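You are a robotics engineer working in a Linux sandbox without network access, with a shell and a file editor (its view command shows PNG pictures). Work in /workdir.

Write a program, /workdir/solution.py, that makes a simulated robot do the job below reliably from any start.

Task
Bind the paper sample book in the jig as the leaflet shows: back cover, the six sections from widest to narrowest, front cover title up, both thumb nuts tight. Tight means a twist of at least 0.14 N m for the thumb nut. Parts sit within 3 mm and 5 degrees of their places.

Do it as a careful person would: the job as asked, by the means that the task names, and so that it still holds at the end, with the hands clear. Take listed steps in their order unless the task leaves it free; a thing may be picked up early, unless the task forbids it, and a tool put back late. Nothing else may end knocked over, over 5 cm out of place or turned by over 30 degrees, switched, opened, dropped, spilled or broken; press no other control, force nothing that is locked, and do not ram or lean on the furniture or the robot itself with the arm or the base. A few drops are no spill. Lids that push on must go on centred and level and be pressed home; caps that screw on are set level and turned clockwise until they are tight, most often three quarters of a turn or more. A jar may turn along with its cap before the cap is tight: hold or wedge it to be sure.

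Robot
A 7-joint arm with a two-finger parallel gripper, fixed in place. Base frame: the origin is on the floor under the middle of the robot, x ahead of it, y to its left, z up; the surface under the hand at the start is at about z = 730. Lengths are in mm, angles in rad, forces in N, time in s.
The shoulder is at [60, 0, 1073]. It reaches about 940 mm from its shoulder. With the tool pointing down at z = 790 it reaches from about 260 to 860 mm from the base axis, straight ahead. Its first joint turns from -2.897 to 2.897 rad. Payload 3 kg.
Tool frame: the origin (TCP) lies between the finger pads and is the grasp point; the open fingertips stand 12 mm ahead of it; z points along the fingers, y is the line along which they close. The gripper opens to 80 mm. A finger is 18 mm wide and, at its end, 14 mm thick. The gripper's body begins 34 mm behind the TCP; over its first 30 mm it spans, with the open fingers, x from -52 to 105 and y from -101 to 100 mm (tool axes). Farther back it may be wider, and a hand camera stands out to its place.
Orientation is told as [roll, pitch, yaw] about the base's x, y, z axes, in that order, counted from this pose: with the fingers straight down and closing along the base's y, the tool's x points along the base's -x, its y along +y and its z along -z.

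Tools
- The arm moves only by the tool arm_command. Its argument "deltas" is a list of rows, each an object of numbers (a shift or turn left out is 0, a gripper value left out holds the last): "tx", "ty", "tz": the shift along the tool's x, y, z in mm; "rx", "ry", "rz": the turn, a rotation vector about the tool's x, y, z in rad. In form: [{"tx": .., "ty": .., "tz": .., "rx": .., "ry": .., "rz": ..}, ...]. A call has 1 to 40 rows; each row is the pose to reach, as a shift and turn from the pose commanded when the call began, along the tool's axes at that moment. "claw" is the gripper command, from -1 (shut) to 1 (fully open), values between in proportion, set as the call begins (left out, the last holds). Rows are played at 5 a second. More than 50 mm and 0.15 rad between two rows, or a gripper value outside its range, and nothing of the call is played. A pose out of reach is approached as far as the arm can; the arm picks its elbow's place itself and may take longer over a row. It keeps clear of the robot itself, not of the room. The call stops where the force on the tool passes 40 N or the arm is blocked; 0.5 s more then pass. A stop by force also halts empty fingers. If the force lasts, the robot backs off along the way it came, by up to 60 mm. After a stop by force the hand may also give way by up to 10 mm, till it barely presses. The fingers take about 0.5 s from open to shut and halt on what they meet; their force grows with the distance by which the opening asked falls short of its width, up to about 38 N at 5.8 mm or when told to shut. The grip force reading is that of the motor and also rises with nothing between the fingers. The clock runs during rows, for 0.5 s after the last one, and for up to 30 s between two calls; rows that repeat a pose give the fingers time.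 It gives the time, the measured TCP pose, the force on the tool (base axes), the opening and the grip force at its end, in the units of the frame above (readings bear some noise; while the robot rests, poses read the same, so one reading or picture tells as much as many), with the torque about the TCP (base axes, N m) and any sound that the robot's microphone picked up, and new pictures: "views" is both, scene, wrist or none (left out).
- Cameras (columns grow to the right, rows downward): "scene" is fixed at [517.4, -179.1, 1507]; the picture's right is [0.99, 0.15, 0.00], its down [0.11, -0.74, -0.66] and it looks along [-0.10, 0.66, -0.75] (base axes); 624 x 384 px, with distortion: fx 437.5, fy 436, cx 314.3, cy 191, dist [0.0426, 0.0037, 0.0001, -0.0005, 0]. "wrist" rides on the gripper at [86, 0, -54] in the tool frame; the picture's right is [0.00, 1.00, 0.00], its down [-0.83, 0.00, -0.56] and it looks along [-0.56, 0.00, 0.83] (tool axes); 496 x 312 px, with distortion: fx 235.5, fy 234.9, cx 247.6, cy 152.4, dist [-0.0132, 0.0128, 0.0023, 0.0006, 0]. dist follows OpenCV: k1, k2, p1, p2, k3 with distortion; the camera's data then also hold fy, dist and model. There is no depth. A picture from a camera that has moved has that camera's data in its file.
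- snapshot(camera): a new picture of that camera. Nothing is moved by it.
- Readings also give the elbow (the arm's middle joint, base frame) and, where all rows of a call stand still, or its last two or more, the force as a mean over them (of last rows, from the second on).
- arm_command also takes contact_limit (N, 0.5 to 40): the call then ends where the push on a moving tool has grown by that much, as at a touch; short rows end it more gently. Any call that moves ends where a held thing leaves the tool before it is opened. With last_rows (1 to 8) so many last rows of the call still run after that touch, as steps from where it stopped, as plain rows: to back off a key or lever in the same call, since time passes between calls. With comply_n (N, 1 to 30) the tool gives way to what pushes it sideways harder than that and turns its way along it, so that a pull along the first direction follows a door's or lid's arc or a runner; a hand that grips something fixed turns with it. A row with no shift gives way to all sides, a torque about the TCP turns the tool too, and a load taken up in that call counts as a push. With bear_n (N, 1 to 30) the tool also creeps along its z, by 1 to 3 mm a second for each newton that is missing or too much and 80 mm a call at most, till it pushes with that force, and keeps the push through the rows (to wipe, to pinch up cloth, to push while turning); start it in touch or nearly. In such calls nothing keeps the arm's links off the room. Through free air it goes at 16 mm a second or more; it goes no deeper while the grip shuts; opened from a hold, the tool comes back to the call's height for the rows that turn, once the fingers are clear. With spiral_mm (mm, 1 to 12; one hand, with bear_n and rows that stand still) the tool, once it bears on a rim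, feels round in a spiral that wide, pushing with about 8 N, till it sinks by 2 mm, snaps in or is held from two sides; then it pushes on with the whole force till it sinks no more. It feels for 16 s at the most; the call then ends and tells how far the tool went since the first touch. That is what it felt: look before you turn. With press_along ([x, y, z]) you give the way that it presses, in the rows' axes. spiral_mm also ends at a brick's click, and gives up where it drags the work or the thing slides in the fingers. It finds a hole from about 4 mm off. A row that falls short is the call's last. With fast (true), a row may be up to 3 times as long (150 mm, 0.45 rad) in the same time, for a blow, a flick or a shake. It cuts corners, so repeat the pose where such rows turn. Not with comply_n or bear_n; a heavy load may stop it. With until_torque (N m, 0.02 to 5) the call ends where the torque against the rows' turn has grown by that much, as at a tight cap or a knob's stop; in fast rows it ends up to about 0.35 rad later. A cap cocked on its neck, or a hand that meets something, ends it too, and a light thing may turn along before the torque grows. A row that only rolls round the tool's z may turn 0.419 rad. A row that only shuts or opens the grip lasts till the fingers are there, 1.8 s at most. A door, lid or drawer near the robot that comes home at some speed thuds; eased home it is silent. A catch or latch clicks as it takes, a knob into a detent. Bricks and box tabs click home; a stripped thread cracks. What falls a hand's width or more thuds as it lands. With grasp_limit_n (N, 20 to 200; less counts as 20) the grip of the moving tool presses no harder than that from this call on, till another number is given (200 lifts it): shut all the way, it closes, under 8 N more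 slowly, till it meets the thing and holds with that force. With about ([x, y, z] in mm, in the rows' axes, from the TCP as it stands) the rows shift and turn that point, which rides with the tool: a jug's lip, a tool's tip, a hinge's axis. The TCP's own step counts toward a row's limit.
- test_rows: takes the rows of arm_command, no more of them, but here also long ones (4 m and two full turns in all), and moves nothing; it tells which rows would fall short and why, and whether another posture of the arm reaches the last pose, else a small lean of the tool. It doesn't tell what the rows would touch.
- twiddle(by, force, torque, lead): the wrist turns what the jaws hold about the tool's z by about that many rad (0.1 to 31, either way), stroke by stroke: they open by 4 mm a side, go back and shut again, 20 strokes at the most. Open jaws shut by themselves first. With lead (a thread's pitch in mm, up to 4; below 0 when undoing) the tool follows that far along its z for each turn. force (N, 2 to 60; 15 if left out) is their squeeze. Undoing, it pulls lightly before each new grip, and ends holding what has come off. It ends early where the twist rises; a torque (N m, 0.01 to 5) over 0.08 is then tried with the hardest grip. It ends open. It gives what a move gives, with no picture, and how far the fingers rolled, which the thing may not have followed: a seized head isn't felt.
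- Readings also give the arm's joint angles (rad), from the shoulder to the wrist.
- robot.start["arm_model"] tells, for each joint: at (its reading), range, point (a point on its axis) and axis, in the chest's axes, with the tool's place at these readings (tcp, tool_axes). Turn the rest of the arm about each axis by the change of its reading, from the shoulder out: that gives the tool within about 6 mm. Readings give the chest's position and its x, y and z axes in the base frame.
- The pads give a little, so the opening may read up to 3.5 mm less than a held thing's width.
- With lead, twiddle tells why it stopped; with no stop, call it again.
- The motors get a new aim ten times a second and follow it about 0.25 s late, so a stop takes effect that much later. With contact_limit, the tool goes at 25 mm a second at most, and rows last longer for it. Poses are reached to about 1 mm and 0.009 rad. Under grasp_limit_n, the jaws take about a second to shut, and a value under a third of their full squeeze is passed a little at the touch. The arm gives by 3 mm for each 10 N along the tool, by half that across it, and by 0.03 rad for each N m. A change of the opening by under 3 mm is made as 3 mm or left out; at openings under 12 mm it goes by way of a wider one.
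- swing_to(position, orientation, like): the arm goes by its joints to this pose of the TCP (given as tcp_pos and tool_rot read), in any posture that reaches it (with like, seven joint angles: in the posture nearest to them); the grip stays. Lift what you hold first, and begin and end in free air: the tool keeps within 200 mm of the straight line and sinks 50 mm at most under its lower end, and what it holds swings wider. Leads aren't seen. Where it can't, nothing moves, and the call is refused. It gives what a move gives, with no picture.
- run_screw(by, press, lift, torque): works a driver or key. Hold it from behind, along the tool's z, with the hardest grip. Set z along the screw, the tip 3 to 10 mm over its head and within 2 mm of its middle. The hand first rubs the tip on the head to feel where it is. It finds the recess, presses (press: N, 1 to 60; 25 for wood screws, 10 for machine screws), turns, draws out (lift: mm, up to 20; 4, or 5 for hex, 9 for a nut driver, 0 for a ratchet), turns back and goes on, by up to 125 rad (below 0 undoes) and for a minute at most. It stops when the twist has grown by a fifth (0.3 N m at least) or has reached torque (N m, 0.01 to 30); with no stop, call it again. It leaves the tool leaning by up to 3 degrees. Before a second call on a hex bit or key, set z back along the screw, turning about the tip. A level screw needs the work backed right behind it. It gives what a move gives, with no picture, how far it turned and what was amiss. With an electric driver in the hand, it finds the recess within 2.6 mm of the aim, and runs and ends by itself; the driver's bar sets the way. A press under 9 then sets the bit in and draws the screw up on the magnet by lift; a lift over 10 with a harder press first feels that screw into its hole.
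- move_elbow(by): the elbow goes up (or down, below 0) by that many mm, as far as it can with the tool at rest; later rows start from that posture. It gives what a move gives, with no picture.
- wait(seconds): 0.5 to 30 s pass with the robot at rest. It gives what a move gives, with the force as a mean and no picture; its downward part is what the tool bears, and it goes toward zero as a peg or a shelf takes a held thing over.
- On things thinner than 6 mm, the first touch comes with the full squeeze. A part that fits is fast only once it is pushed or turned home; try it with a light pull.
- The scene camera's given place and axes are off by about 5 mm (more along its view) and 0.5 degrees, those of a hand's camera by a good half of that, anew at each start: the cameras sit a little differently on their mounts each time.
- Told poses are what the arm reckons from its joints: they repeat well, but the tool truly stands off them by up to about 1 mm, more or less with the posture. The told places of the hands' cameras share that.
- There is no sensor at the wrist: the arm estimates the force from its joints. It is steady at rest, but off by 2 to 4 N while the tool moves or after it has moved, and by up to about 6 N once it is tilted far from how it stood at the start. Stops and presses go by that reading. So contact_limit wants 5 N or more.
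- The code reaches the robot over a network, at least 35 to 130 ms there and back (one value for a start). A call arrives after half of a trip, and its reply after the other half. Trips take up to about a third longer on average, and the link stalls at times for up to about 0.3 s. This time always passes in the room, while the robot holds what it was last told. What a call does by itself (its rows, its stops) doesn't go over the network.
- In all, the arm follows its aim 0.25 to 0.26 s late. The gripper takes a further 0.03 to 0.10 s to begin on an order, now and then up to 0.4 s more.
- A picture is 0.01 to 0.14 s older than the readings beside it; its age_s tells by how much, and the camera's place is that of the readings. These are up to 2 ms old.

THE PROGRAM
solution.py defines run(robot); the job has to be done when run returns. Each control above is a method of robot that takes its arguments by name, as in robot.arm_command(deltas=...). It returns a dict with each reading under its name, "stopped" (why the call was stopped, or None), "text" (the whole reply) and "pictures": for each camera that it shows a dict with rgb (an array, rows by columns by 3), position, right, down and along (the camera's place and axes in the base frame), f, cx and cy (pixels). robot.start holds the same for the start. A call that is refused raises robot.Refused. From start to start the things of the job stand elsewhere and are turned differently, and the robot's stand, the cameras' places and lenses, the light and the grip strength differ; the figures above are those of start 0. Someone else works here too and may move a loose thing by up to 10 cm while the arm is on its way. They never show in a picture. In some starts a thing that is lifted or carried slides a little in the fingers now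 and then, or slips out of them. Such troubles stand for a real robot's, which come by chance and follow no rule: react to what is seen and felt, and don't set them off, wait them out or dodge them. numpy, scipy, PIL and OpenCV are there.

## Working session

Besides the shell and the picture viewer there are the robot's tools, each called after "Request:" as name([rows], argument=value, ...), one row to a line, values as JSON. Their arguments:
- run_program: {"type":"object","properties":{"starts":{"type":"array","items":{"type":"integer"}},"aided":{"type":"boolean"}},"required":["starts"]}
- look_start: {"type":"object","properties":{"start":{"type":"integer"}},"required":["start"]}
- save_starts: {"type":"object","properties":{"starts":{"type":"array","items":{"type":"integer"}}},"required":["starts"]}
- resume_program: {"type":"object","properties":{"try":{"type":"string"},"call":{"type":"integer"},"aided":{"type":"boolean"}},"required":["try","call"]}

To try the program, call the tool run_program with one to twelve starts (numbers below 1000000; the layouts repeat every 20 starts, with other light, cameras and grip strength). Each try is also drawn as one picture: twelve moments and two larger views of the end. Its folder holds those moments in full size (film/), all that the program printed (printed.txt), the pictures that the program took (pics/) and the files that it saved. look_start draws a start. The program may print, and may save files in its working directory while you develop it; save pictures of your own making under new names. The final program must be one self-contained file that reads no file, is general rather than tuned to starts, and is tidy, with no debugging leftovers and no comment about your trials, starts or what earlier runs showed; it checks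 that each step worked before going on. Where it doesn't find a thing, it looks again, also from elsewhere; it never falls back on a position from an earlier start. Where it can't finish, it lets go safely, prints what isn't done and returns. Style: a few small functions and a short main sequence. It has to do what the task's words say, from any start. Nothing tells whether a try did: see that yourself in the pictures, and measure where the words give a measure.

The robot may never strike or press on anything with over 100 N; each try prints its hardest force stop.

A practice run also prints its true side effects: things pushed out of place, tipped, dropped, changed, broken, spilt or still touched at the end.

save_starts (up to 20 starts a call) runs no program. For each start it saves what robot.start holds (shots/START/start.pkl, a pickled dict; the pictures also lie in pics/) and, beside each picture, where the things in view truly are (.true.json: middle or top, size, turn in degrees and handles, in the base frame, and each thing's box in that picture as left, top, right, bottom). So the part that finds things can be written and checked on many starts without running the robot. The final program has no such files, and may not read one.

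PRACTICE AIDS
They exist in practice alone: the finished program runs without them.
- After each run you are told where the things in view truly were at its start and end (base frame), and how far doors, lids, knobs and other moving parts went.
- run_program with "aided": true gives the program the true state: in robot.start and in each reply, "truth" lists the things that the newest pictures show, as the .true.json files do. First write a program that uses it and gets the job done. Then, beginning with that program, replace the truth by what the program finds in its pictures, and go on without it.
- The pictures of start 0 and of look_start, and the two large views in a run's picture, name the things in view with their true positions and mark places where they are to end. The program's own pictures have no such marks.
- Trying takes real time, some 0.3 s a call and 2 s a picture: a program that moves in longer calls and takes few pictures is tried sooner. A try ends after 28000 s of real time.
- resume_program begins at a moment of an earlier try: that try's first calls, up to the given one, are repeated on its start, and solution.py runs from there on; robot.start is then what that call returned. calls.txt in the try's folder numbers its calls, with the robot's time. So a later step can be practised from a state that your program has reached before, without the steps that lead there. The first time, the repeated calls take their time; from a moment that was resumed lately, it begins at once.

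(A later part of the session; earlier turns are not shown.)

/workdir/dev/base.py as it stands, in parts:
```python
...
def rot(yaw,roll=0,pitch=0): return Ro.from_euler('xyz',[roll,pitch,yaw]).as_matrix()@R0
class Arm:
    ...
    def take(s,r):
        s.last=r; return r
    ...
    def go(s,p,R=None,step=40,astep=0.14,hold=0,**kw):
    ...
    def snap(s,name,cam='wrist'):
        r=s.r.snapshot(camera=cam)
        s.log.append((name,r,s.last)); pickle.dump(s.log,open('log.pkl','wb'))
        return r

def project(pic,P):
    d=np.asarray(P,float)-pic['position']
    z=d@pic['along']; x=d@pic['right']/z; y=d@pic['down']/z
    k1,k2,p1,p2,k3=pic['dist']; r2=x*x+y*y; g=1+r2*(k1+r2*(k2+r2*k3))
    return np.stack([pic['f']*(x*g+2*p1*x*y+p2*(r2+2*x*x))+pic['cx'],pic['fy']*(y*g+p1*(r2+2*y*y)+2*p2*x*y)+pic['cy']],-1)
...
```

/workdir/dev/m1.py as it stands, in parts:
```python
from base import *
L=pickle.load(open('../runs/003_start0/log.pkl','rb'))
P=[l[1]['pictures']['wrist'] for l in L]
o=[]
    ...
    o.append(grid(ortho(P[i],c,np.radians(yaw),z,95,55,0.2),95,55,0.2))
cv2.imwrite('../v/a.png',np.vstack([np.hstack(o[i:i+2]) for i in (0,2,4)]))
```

View /workdir/v/a.png

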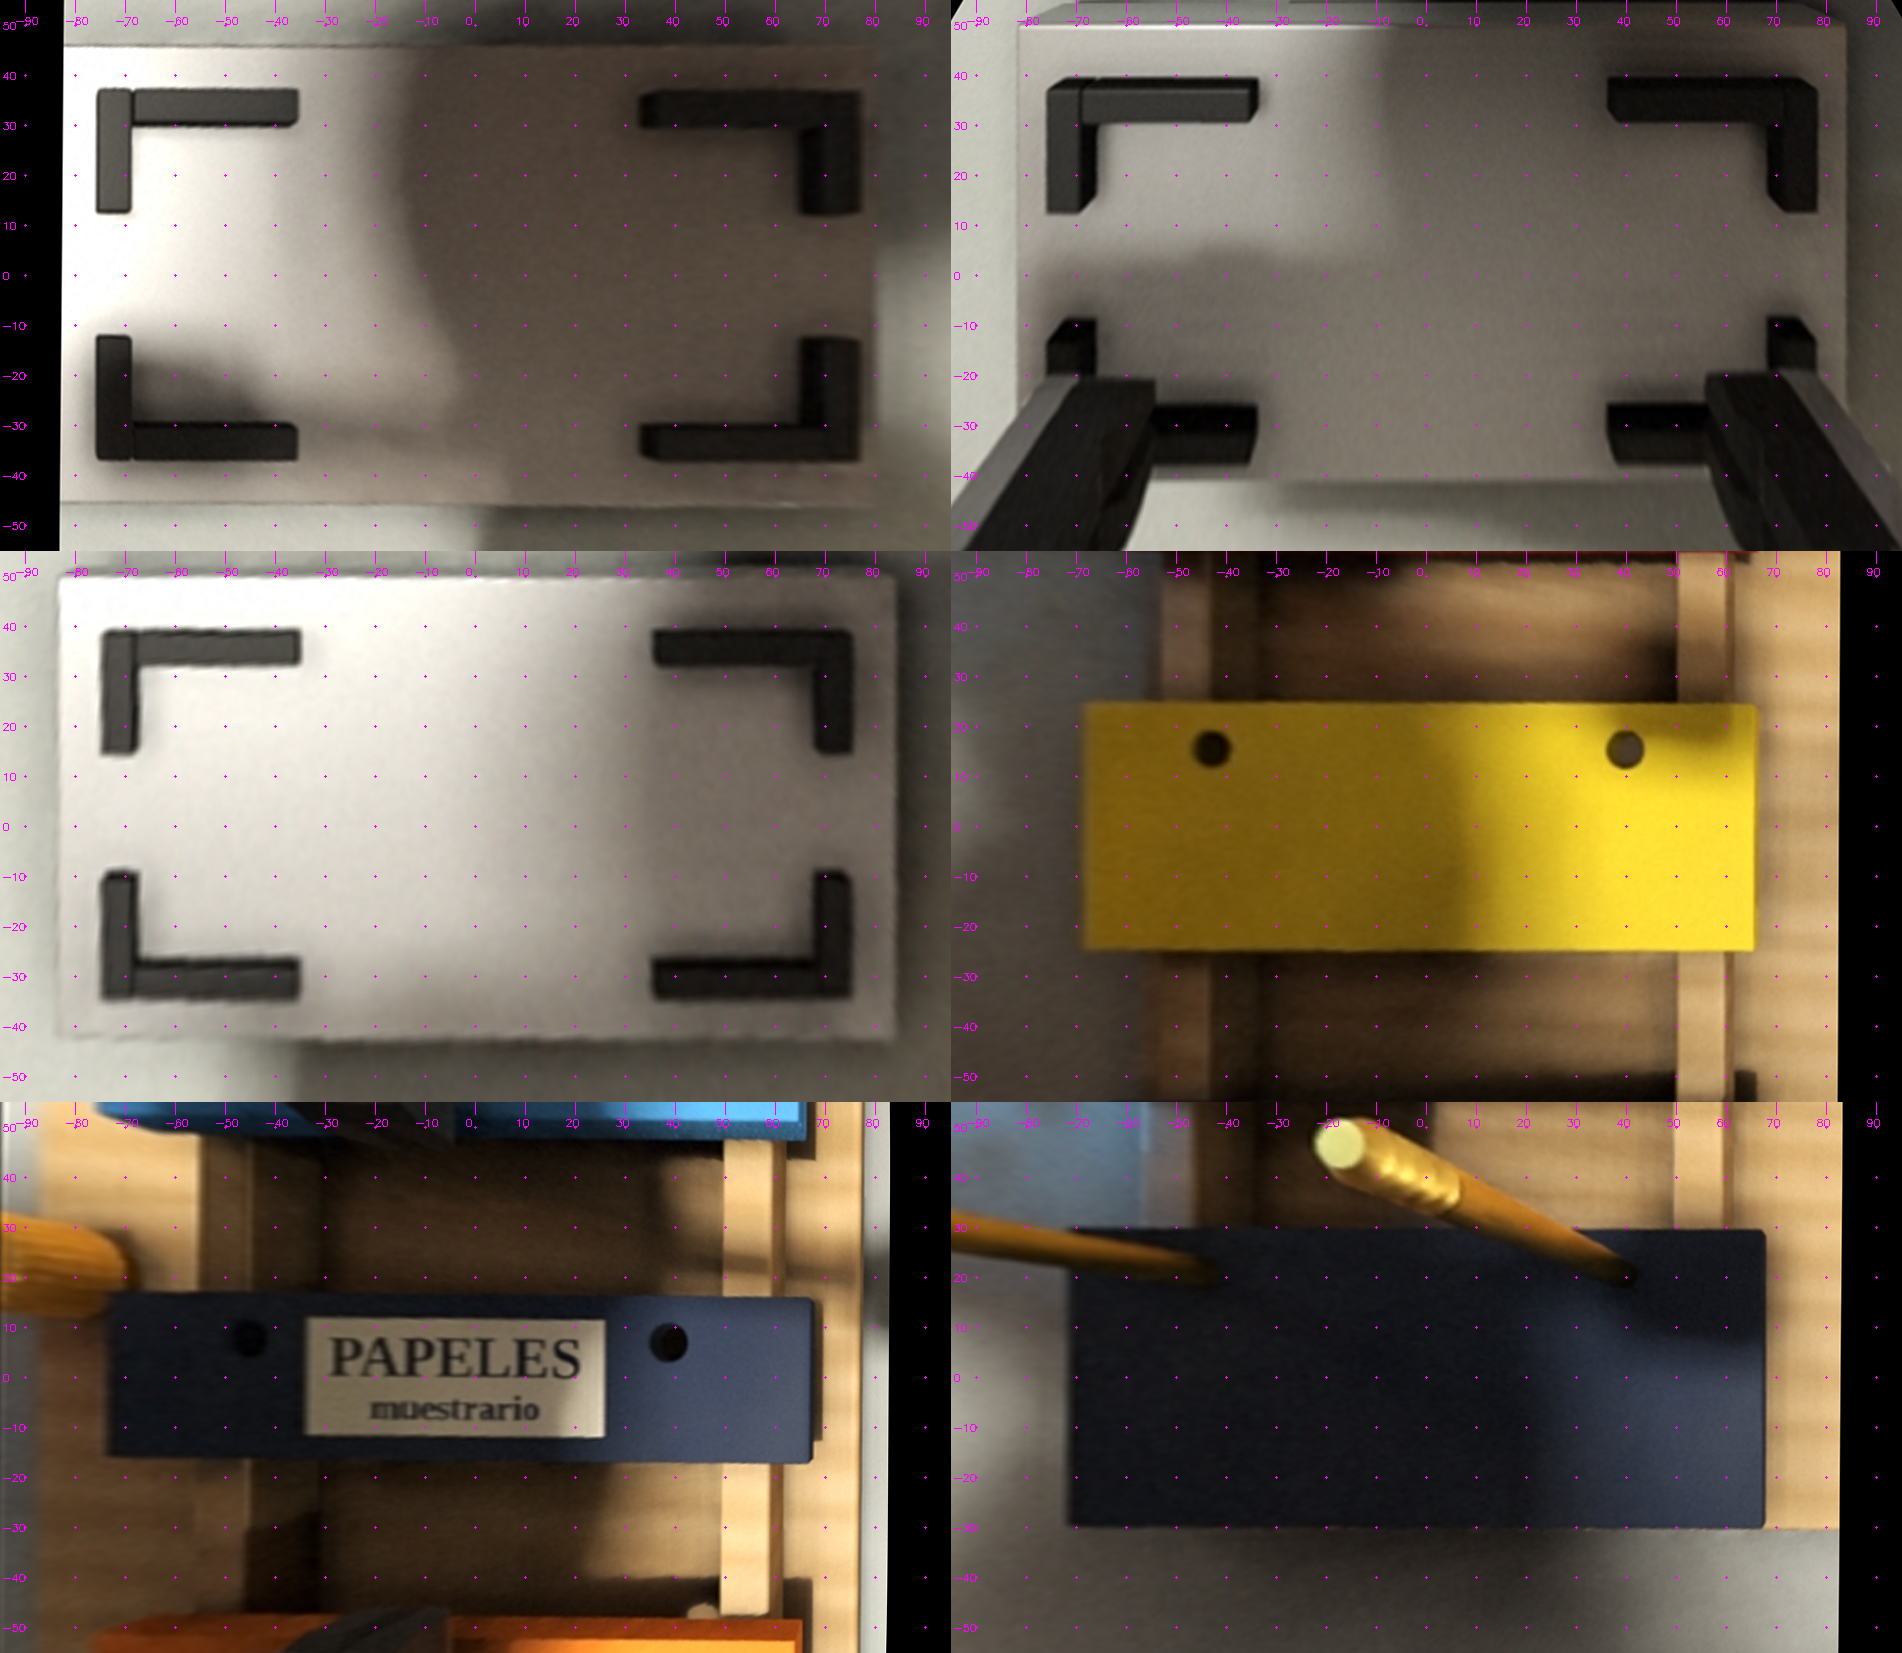

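View /workdir/v/b.png

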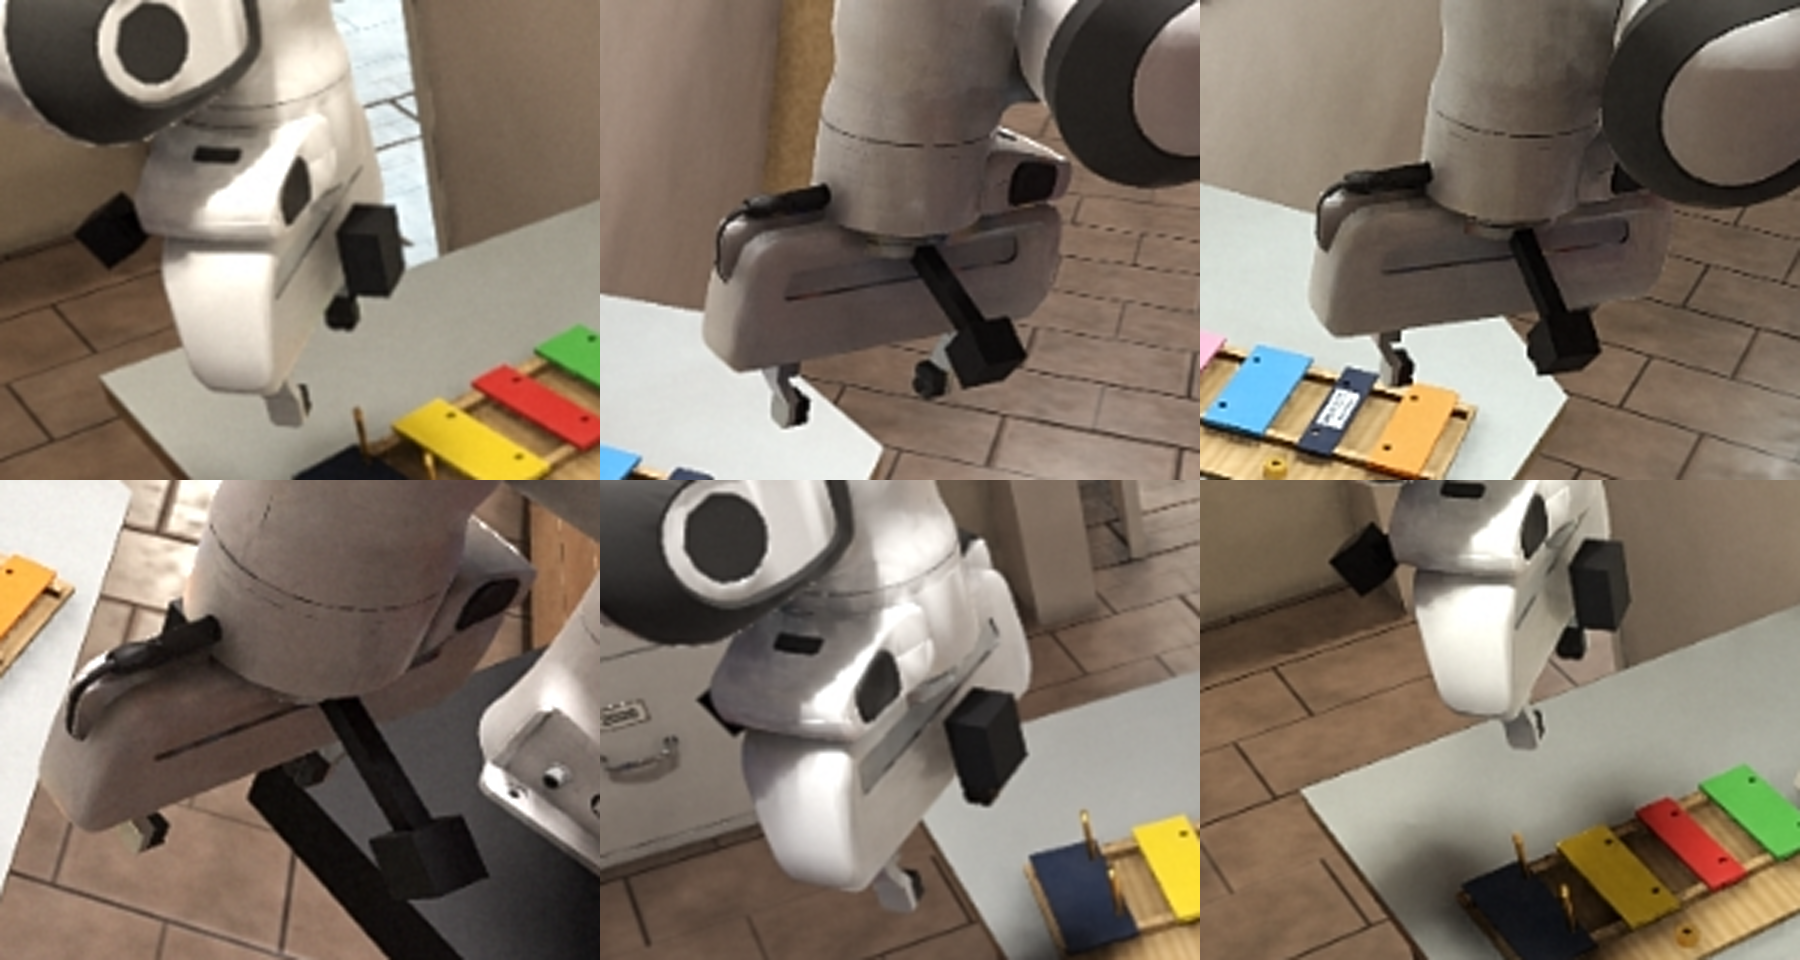

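```bash
cd /workdir; cat > dev/fit0.py <<'EOF'
from base import *
from scipy.ndimage import map_coordinates, gaussian_filter1d
from scipy.optimize import least_squares
np.set_printoptions(precision=3,suppress=True,linewidth=200)
def box(x0,x1,y0,y1,z0,z1): return np.array([(x,y,z) for x in (x0,x1) for y in (y0,y1) for z in (z0,z1)],float)
def lathe(x,y,rings,n=24):
    a=np.arange(n)*2*np.pi/n
    return np.vstack([np.c_[x+r*np.cos(a),y+r*np.sin(a),np.full(n,z)] for r,z in rings])
def cam(pic,c):
    A=np.array([pic['right'],pic['down'],pic['along']]).T
    B=A@Ro.from_rotvec(c[3:]/100).as_matrix()
    return dict(pic,position=pic['position']+A@c[:3],right=B[:,0],down=B[:,1],along=B[:,2])
def world(q,P): return P@Ro.from_euler('xyz',[q[4],q[5],q[3]]).as_matrix().T+q[:3]
def outline(pic,groups,q,sp=3):
    """returns index triples so that geometry can be varied"""
    out=[]
    for gi,solids in enumerate(groups):
        uvs=[project(pic,world(q,s)).astype(np.float32) for s in solids]
        hs=[cv2.convexHull(u,returnPoints=False)[:,0] for u in uvs]
        for si,(u,h) in enumerate(zip(uvs,hs)):
            for a,b in zip(h,np.roll(h,-1)):
                e=u[b]-u[a]; L=np.hypot(*e)
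                if L<1e-3: continue
                n=np.array([e[1],-e[0]])/L
                if len(u)==8: ts=np.arange(2.5,L-2.5,sp)/L
                else: k=max(1,int(L/sp)); ts=(np.arange(k)+.5)/k
                for t in ts:
                    p=project(pic,world(q,(solids[si][a]*(1-t)+solids[si][b]*t)[None]))[0]
                    if not(4<p[0]<491 and 4<p[1]<307): continue
                    o=p+n*2
                    if any(cv2.pointPolygonTest(uvs[j][hs[j]],(float(o[0]),float(o[1])),False)>=0 for j in range(len(solids)) if j!=si): continue
                    out.append((gi,si,a,b,t,*p,*n))
    return np.array(out)
def pts(groups,O):
    return np.array([groups[int(g)][int(s)][int(a)]*(1-t)+groups[int(g)][int(s)][int(b)]*t for g,s,a,b,t in O[:,:5]])
def edges(pic,uv,n,R):
    s=np.arange(-R-2,R+2.01,0.25); img=pic['rgb'].astype(np.float32); t=n[:,::-1]*[1,-1]
    pr=0
    for k in (-1,0,1):
        X=(uv[:,None]+s[None,:,None]*n[:,None]+k*0.7*t[:,None]).astype(np.float32)
        pr=pr+cv2.remap(img,X[...,0],X[...,1],cv2.INTER_CUBIC)/3
    g=np.linalg.norm(gaussian_filter1d(pr,2.5,axis=1,order=1)*4,axis=2)
    w=g*np.exp(-.5*(s/R)**2)*(abs(s)<=R)
    w[:,1:-1]*=(g[:,1:-1]>=g[:,:-2])&(g[:,1:-1]>=g[:,2:])
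    i=np.clip(w.argmax(1),1,len(s)-2); r=np.arange(len(i))
    a,b,c=g[r,i-1],g[r,i],g[r,i+1]
    d=s[i]+0.25*0.5*(a-c)/np.minimum(a-2*b+c,-1e-6)
    return np.clip(d,-R,R),w[r,i]
def draw(pic,uv,tg,ok,sc=3):
    im=cv2.resize(pic['rgb'][:,:,::-1],None,fx=sc,fy=sc,interpolation=cv2.INTER_CUBIC)
    for p,t,o in zip(uv,tg,ok):
        cv2.circle(im,tuple(np.round(((p+.5)*sc-.5)*16).astype(int)),16,(0,255,0) if o else (0,0,255),-1,cv2.LINE_AA,4)
    return im
EOF
cat > dev/m2.py <<'EOF'
from fit0 import *
L=pickle.load(open('../runs/003_start0/log.pkl','rb'))
P=[l[1]['pictures']['wrist'] for l in L]
def jig(d):
    xi,yi,th,xe,ye,h=d[:6]
    return [[b*[sx,sy,1] for sx in(1,-1) for sy in (1,-1) for b in (box(xe,xi+th,yi,yi+th,-h,0),box(xi,xi+th,ye,yi+th,-h,0))]]
def sec(w,l=130,t=6):
    return lambda d:[[box(-l/2,l/2,-w/2,w/2,-t,0)],[lathe(s*d[6],w/2-d[7],[(d[8],0)]) for s in (1,-1)]]
def back(d): return [[box(-67,67,-29,29,-4,0)],[lathe(s*d[6],29-d[9],[(d[10],8),(d[10],d[13]-d[11]),(d[12],d[13])]) for s in (1,-1)]]
objs=[(jig,(402,504,749,128),[0,2,3]),(sec(48),(194,653,755,-45),[4,5,7,8]),(sec(36),(246,706,755,-45),[4,7]),(sec(32,134,4),(549,263,753,-39),[10,11]),(back,(134,593,753,-45),[4,5,6,7])]
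d0=np.array([68,30,6,35,12,6, 40,9,3.5, 9,3,1.5,2,49.])
x=np.r_[[0,0,3,0,0,0],d0,np.ravel([[o[1][0],o[1][1],np.radians(o[1][3])*100] for o in objs])].astype(float)
x[:3]=[0,1.8,2.7]
def q(x,k): return np.array([x[20+3*k],x[21+3*k],objs[k][1][2],x[22+3*k]/100,0,0])
for R in (7,5,3,2,1.5,1.5):
    obs=[]
    for k,(f,_,vs) in enumerate(objs):
        for v in vs:
            c=cam(P[v],x[:6]); O=outline(c,f(x[6:20]),q(x,k)); d,g=edges(P[v],O[:,5:7],O[:,7:9],R)
            obs.append((k,v,O,O[:,5:7]+d[:,None]*O[:,7:9],g))
    def res(x,split=False):
        r=[((project(cam(P[v],x[:6]),world(q(x,k),pts(objs[k][0](x[6:20]),O)))-tg)*O[:,7:9]).sum(1)*(g>3) for k,v,O,tg,g in obs]
        return r if split else np.r_[np.concatenate(r),(x[6:20]-d0)*0.05]
    x=least_squares(res,x,loss='cauchy',f_scale=0.15*R,max_nfev=12).x
    print(R,x[:6],x[6:20],[round(float(np.median(abs(r))),2) for r in res(x,True)])
print(x[20:].reshape(-1,3))
ims={}
for (k,v,O,tg,g),r in zip(obs,res(x,True)):
    ims.setdefault(v,[]).append((O[:,5:7],tg,(abs(r)<0.5)&(g>3)))
o=[draw(P[v],*[np.concatenate(z) for z in zip(*ims[v])],sc=2) for v in (2,3,6,7,8,11)]
cv2.imwrite('../v/a.png',np.vstack([np.hstack(o[i:i+2]) for i in (0,2,4)]))
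EOF
cd dev; time python3 m2.py
```

```text
7 [-0.331  0.662  4.283  0.125  0.291  0.028] [67.555 29.612  6.605 35.311 12.296  4.145 40.093  9.113  2.826  8.804  2.901  2.692  2.29  46.569] [0.31, 0.16, 0.16, 1.09, 0.57, 0.22, 0.34, 0.53, 0.68, 0.48, 0.29, 0.28, 0.45, 0.57, 0.4]
5 [-0.275  0.381  4.288 -0.103  0.257  0.073] [67.589 29.626  6.619 35.193 12.201  4.107 40.186  9.021  3.62   8.862  2.935  1.539  3.308 45.899] [0.17, 0.12, 0.09, 0.4, 0.29, 0.21, 0.18, 0.32, 0.23, 0.28, 0.35, 0.26, 0.34, 0.29, 0.3]
3 [-0.239  0.35   4.298 -0.132  0.238  0.081] [67.582 29.619  6.624 35.187 12.188  4.085 40.172  9.06   3.669  8.879  2.955  1.5    2.957 46.709] [0.15, 0.12, 0.08, 0.33, 0.23, 0.19, 0.19, 0.29, 0.21, 0.28, 0.35, 0.22, 0.32, 0.26, 0.27]
2 [-0.267  0.343  4.295 -0.143  0.257  0.081] [67.583 29.616  6.631 35.186 12.178  4.072 40.182  9.062  3.676  8.894  2.945  2.131  3.001 46.965] [0.15, 0.12, 0.07, 0.3, 0.21, 0.18, 0.18, 0.28, 0.21, 0.27, 0.23, 0.21, 0.3, 0.21, 0.19]
1.5 [-0.278  0.35   4.305 -0.144  0.265  0.086] [67.572 29.606  6.642 35.181 12.166  4.053 40.183  9.068  3.677  8.901  2.935  1.5    2.994 47.291] [0.15, 0.11, 0.07, 0.25, 0.22, 0.15, 0.19, 0.3, 0.2, 0.21, 0.18, 0.19, 0.29, 0.21, 0.16]
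1.5 [-0.284  0.346  4.306 -0.147  0.27   0.078] [67.573 29.607  6.64  35.18  12.169  4.055 40.175  9.073  3.676  8.915  2.941  1.5    2.978 47.765] [0.15, 0.11, 0.07, 0.25, 0.22, 0.15, 0.19, 0.28, 0.21, 0.23, 0.18, 0.19, 0.28, 0.21, 0.17]
[[401.11  504.843 223.339]
 [192.431 654.303 -78.764]
 [245.026 706.601 -78.88 ]
 [548.19  263.701 -68.905]
 [132.351 594.173 -78.736]]
real	0m30.572s
user	0m35.469s
sys	0m0.162s
```

View /workdir/v/a.png

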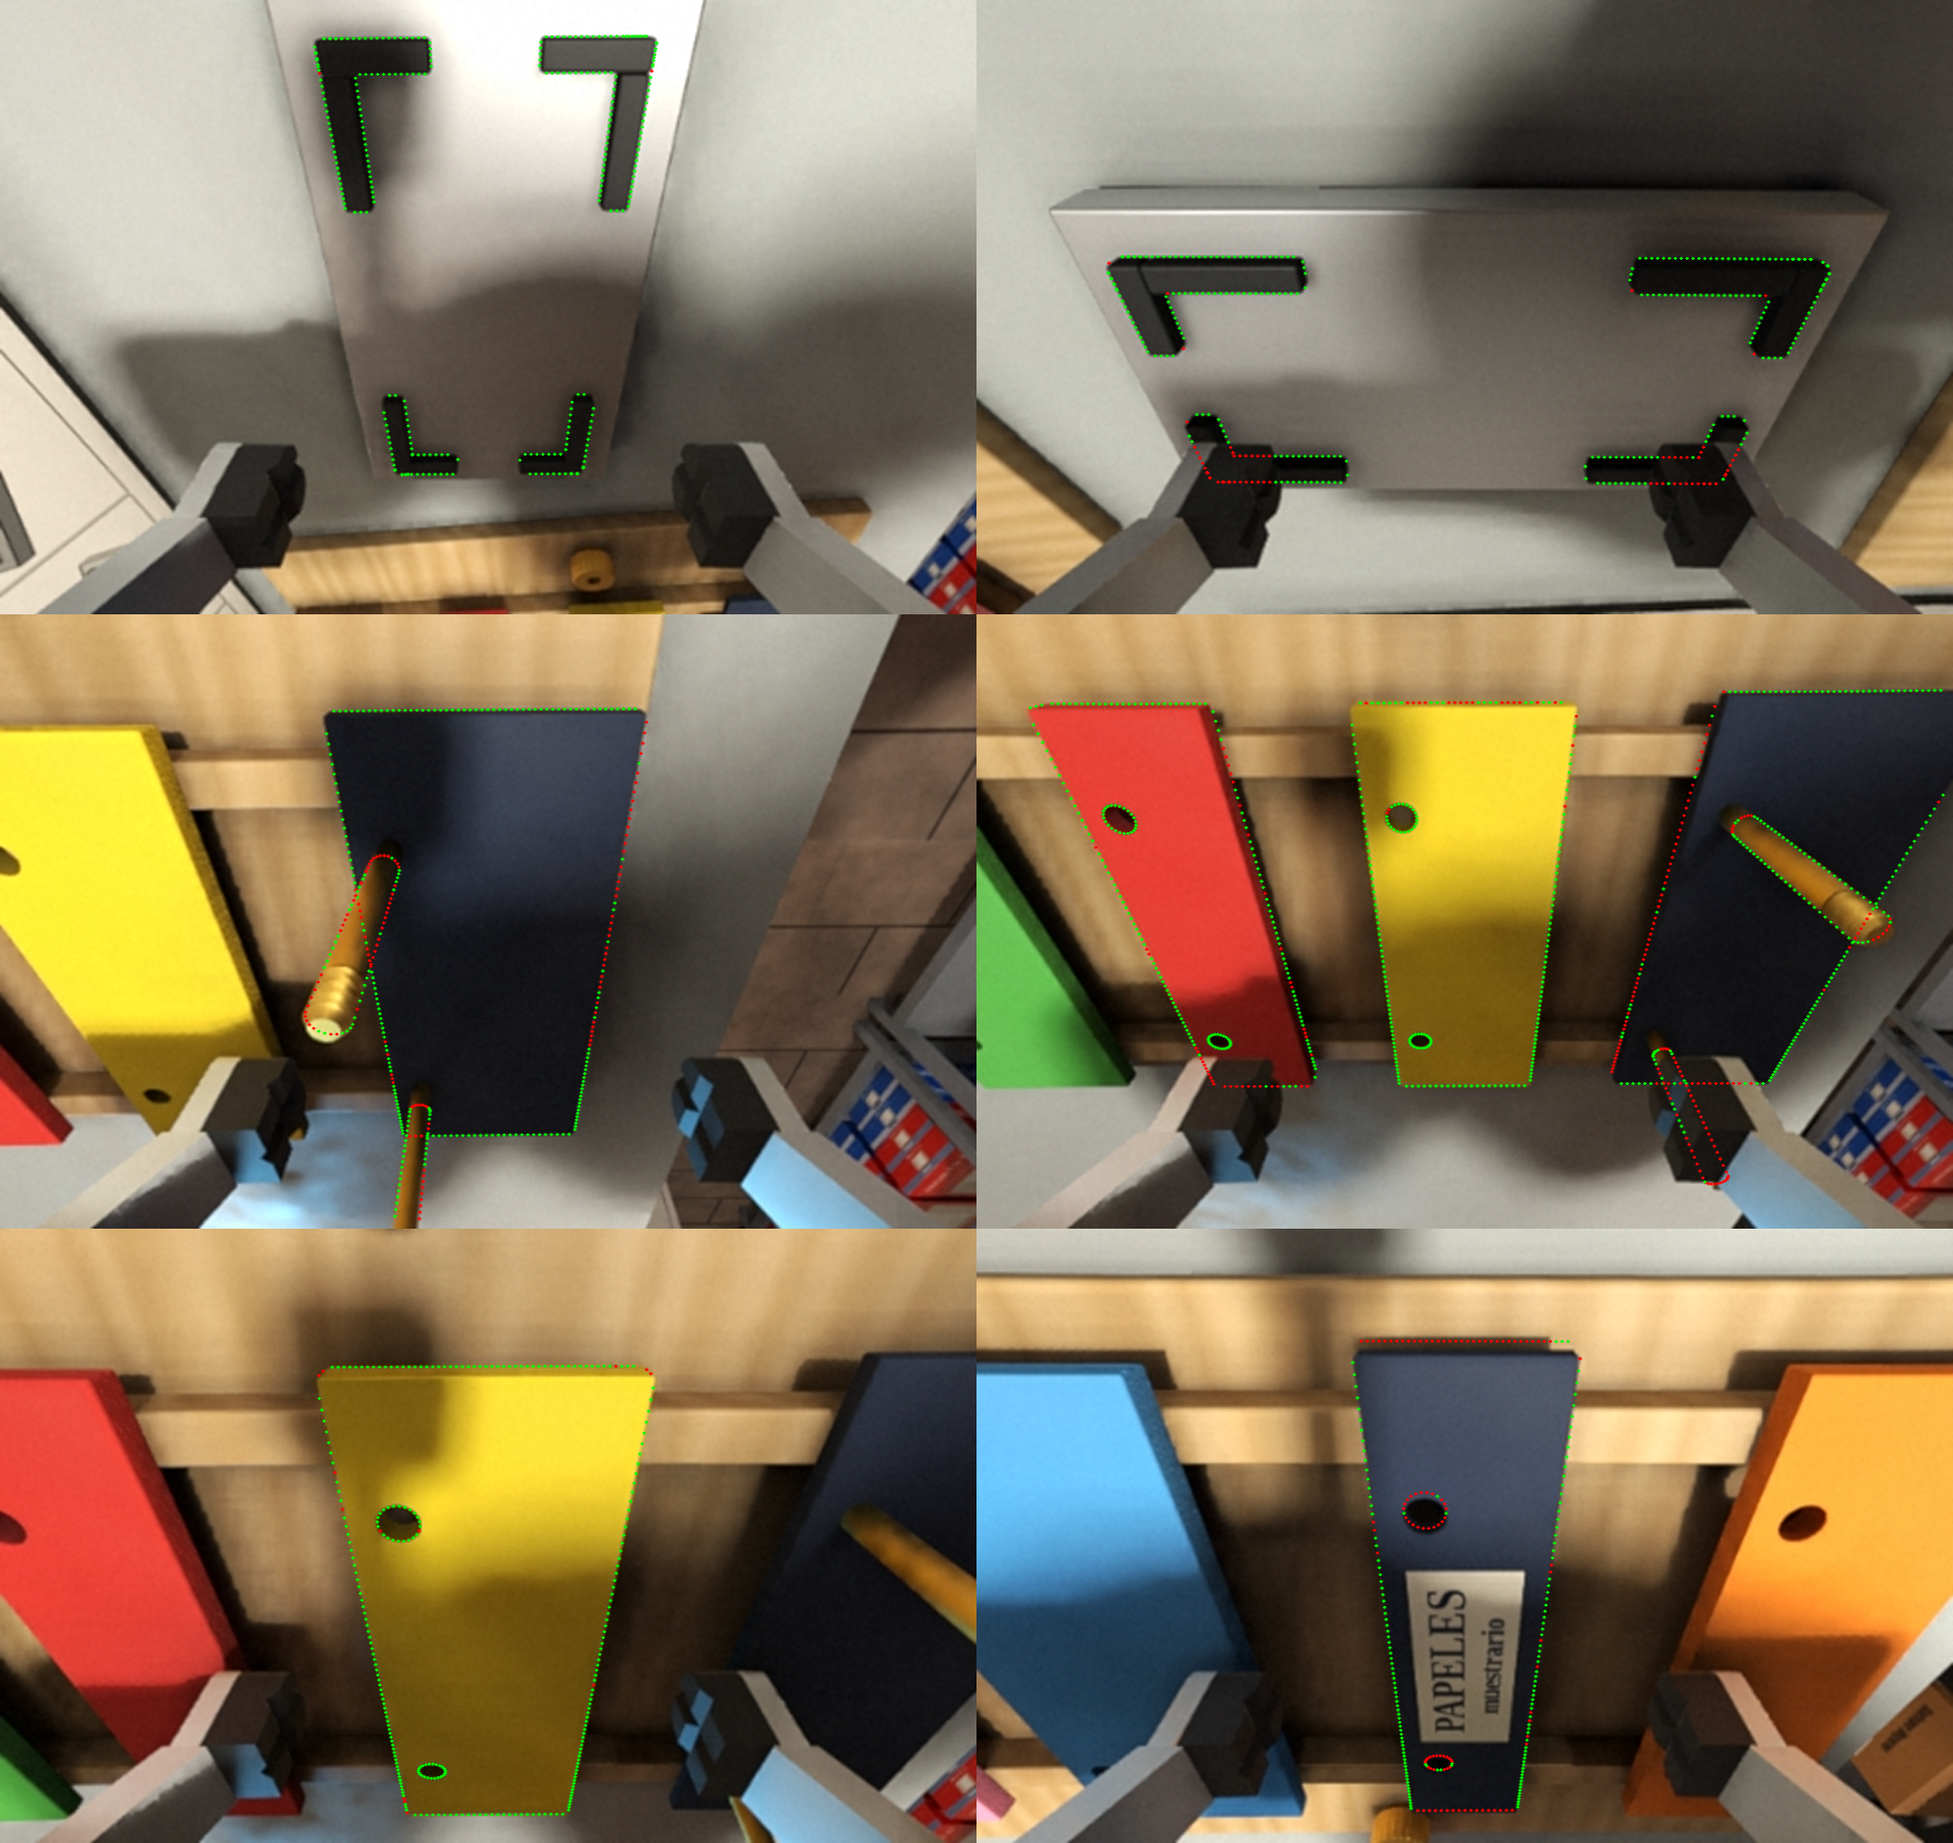

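```bash
cd /workdir/dev; cat > col.py <<'EOF'
from base import *
rng=np.random.default_rng(0)
S={}
def add(name,pic,P,s):
    uv=project(pic,P); H,W=pic['rgb'].shape[:2]
    ok=(uv[:,0]>2)&(uv[:,0]<W-3)&(uv[:,1]>2)&(uv[:,1]<(H-3 if W>500 else 205))&((P-pic['position'])@pic['along']>0)
    if ok.sum()==0: return
    u=np.round(uv[ok]).astype(int)
    S.setdefault(name,[]).append(pic['rgb'][u[:,1],u[:,0]])
for s in range(20):
    d=pickle.load(open(f'../shots/{s}/start.pkl','rb'))
    T=json.load(open(f'../shots/{s}/pics/000_scene.true.json'))['things']
    for pic in d['pictures'].values():
        for t in T:
            c=np.array(t['centre']); a=np.radians(t['yaw']); Rz=Ro.from_euler('z',a).as_matrix()
            n=t['name'].split()[0]
            if 'section' in t['name'] or n=='back':
                P=np.c_[rng.uniform(-50,50,60),rng.uniform(-1,0.2,60)*(t['size'][1]/2-13),np.zeros(60)]
                add(n,pic,P@Rz.T+[c[0],c[1],755],s)
            if n=='thumb':
                b=rng.uniform(0,7,30); 
                if pic['rgb'].shape[1]<500: add('nut',pic,np.c_[6*np.cos(b),6*np.sin(b),0*b]+[c[0],c[1],749],s)
                P=np.c_[rng.uniform(-8,8,60),rng.uniform(30,100,60)*rng.choice([-1,1],60),np.zeros(60)]
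                yaw=[x['yaw'] for x in T if x['name'].startswith('blue' if np.linalg.norm(np.array(T[2]['centre'])-c)<180 else 'red')][0]
                add('wood',pic,P@Ro.from_euler('z',np.radians(yaw)).as_matrix().T+[c[0],c[1],739],s)
            if n=='binding':
                P=np.c_[rng.uniform(-50,50,60),rng.uniform(-18,18,60),np.zeros(60)]
                add('jig',pic,P@Rz.T+[c[0],c[1],745],s)
pickle.dump(S,open('colS.pkl','wb'))
for k,v in S.items():
    a=np.concatenate(v); h=cv2.cvtColor(a[None].astype(np.float32)/255,cv2.COLOR_RGB2HSV)[0]
    if k in('red','pink'): h[:,0]=(h[:,0]+180)%360-180
    print(k,len(a),*[np.round(np.percentile(h[:,i],[2,10,50,90,98]),2) for i in range(3)])
im=np.full((900,1800,3),255,np.uint8)
for k,v in S.items():
    a=np.concatenate(v); h=cv2.cvtColor(a[None].astype(np.float32)/255,cv2.COLOR_RGB2HSV)[0]
    for c,(H,s,V) in zip(a,h):
        col=tuple(int(x) for x in c[::-1]) if k not in('nut',) else (0,0,0)
        cv2.circle(im,(int(((H+60)%360)*5),int(899-s*899)),2 if k!='nut' else 1,col,-1)
cv2.imwrite('../v/a.png',im)
EOF
python3 col.py
```

```text
jig 1763 [ 12.    22.5   33.   145.71 270.  ] [0.01 0.03 0.09 0.16 0.22] [0.4  0.5  0.7  0.87 1.  ]
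back 1525 [201.92 220.   225.71 235.71 249.31] [0.14 0.19 0.3  0.39 0.43] [0.07 0.1  0.29 0.36 0.38]
blue 1794 [186.81 201.22 202.96 205.15 206.81] [0.24 0.49 0.59 0.62 0.63] [0.35 0.62 0.88 1.   1.  ]
green 1487 [ 87.45 103.45 110.   115.3  118.82] [0.5  0.53 0.57 0.6  0.62] [0.51 0.64 0.73 0.84 0.86]
yellow 1584 [42.41 46.57 50.74 57.11 59.6 ] [0.6  0.63 0.79 0.84 0.89] [0.48 0.78 0.95 1.   1.  ]
orange 1926 [20.   22.5  30.72 36.64 38.16] [0.13 0.57 0.76 0.85 0.9 ] [0.41 0.56 0.98 1.   1.  ]
pink 1731 [-40.   -28.3  -15.    -7.    21.82] [0.18 0.21 0.33 0.4  0.52] [0.46 0.82 0.96 1.   1.  ]
red 1574 [ 1.57  2.11  3.25  5.17 14.55] [0.67 0.72 0.76 0.79 0.81] [0.57 0.7  0.85 0.96 1.  ]
wood 3576 [30.48 32.67 34.86 38.87 41.1 ] [0.27 0.35 0.43 0.5  0.54] [0.47 0.7  0.84 0.97 1.  ]
nut 624 [30.98 35.51 39.13 41.12 42.68] [0.5  0.59 0.67 0.85 1.  ] [0.27 0.54 0.75 0.93 1.  ]
```

View /workdir/v/a.png

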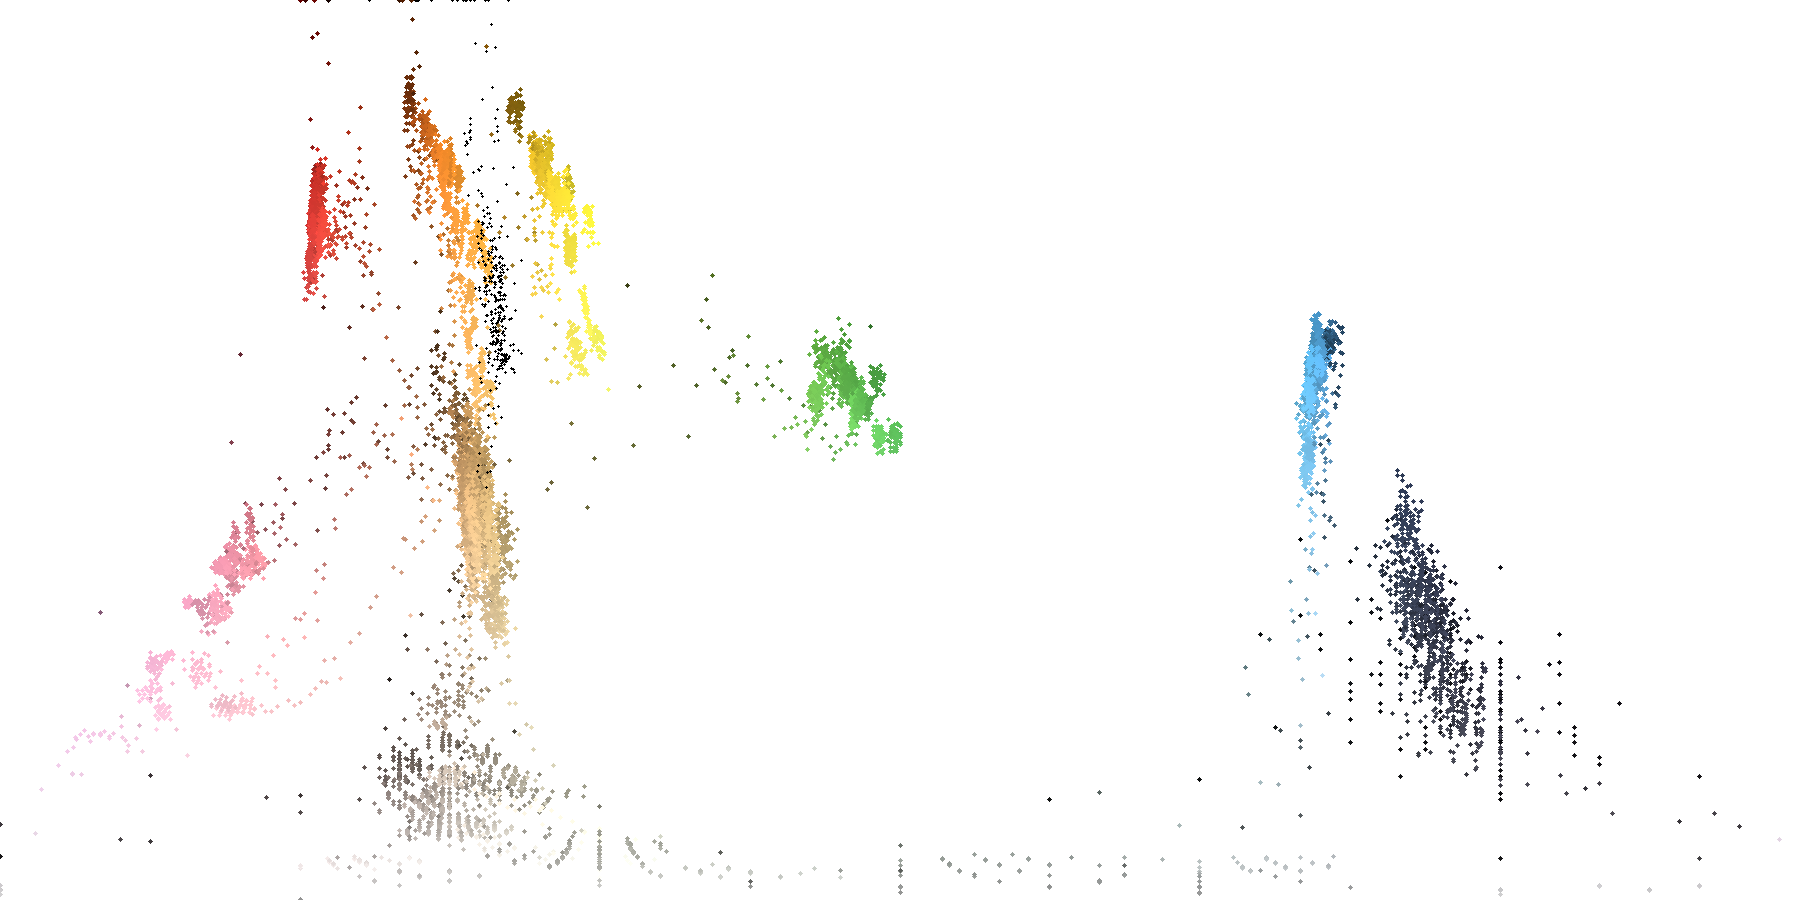

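```bash
cd /workdir; cat > solution.py <<'EOF'
import sys, os
sys.path.insert(0,'/workdir/dev')
from base import *
np.set_printoptions(precision=2,suppress=True,linewidth=200)
def run(robot):
    a=Arm(robot)
    T={t['name']:t for t in robot.start['truth']}
    c=np.array(T['binding jig']['centre'],float)
    rad=np.arctan2(c[1],c[0]); y0=np.radians(T['binding jig']['yaw'])
    y0=rad+(y0-rad)%np.pi
    def err(p,R): return np.r_[a.p-p,Ro.from_matrix(a.R@R.T).as_rotvec()*1000]
    a.go([*c[:2],900],rot(y0))
    for dy,dx,z in [(0,-30,850),(0,-10,800),(-np.pi/2,-40,830),(np.pi/2 if y0-rad<1.6 else -np.pi,-30,830)]:
        R=rot(y0+dy); p=np.r_[c[:2],z]+R[:,0]*dx
        a.go(p,R); print('first',err(p,R))
        a.take(robot.wait(seconds=0.5)); print(' wait',err(p,R))
        for i in range(3):
            a.go(p,R); print('   again',err(p,R),a.last['force'])
        a.snap('jig')
    R=rot(y0); p=np.r_[c[:2],830]; a.go(p,R); a.go(p,R)
    print('steps')
    for d in [(0.3,0,0)]*4+[(-0.3,0,0)]*4+[(0,0.3,0)]*4+[(0,-0.3,0)]*4+[(0,0,5)]*4+[(0,0,-5)]*2:
        a.take(robot.arm_command(deltas=[dict(tx=d[0],ty=d[1],tz=d[2])]))
        print(d,R.T@(a.p-p),err(p,R)[3:],a.last['force'])
    print('contact-limited')
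    for d in [(0,0,10),(0,0,10)]:
        a.take(robot.arm_command(deltas=[dict(tx=d[0],ty=d[1],tz=d[2])],contact_limit=6))
        print(d,R.T@(a.p-p),err(p,R)[3:],a.last['force'],a.last['time'],a.last['stopped'])
    print(a.last)
EOF
```

```text
(no output)
```

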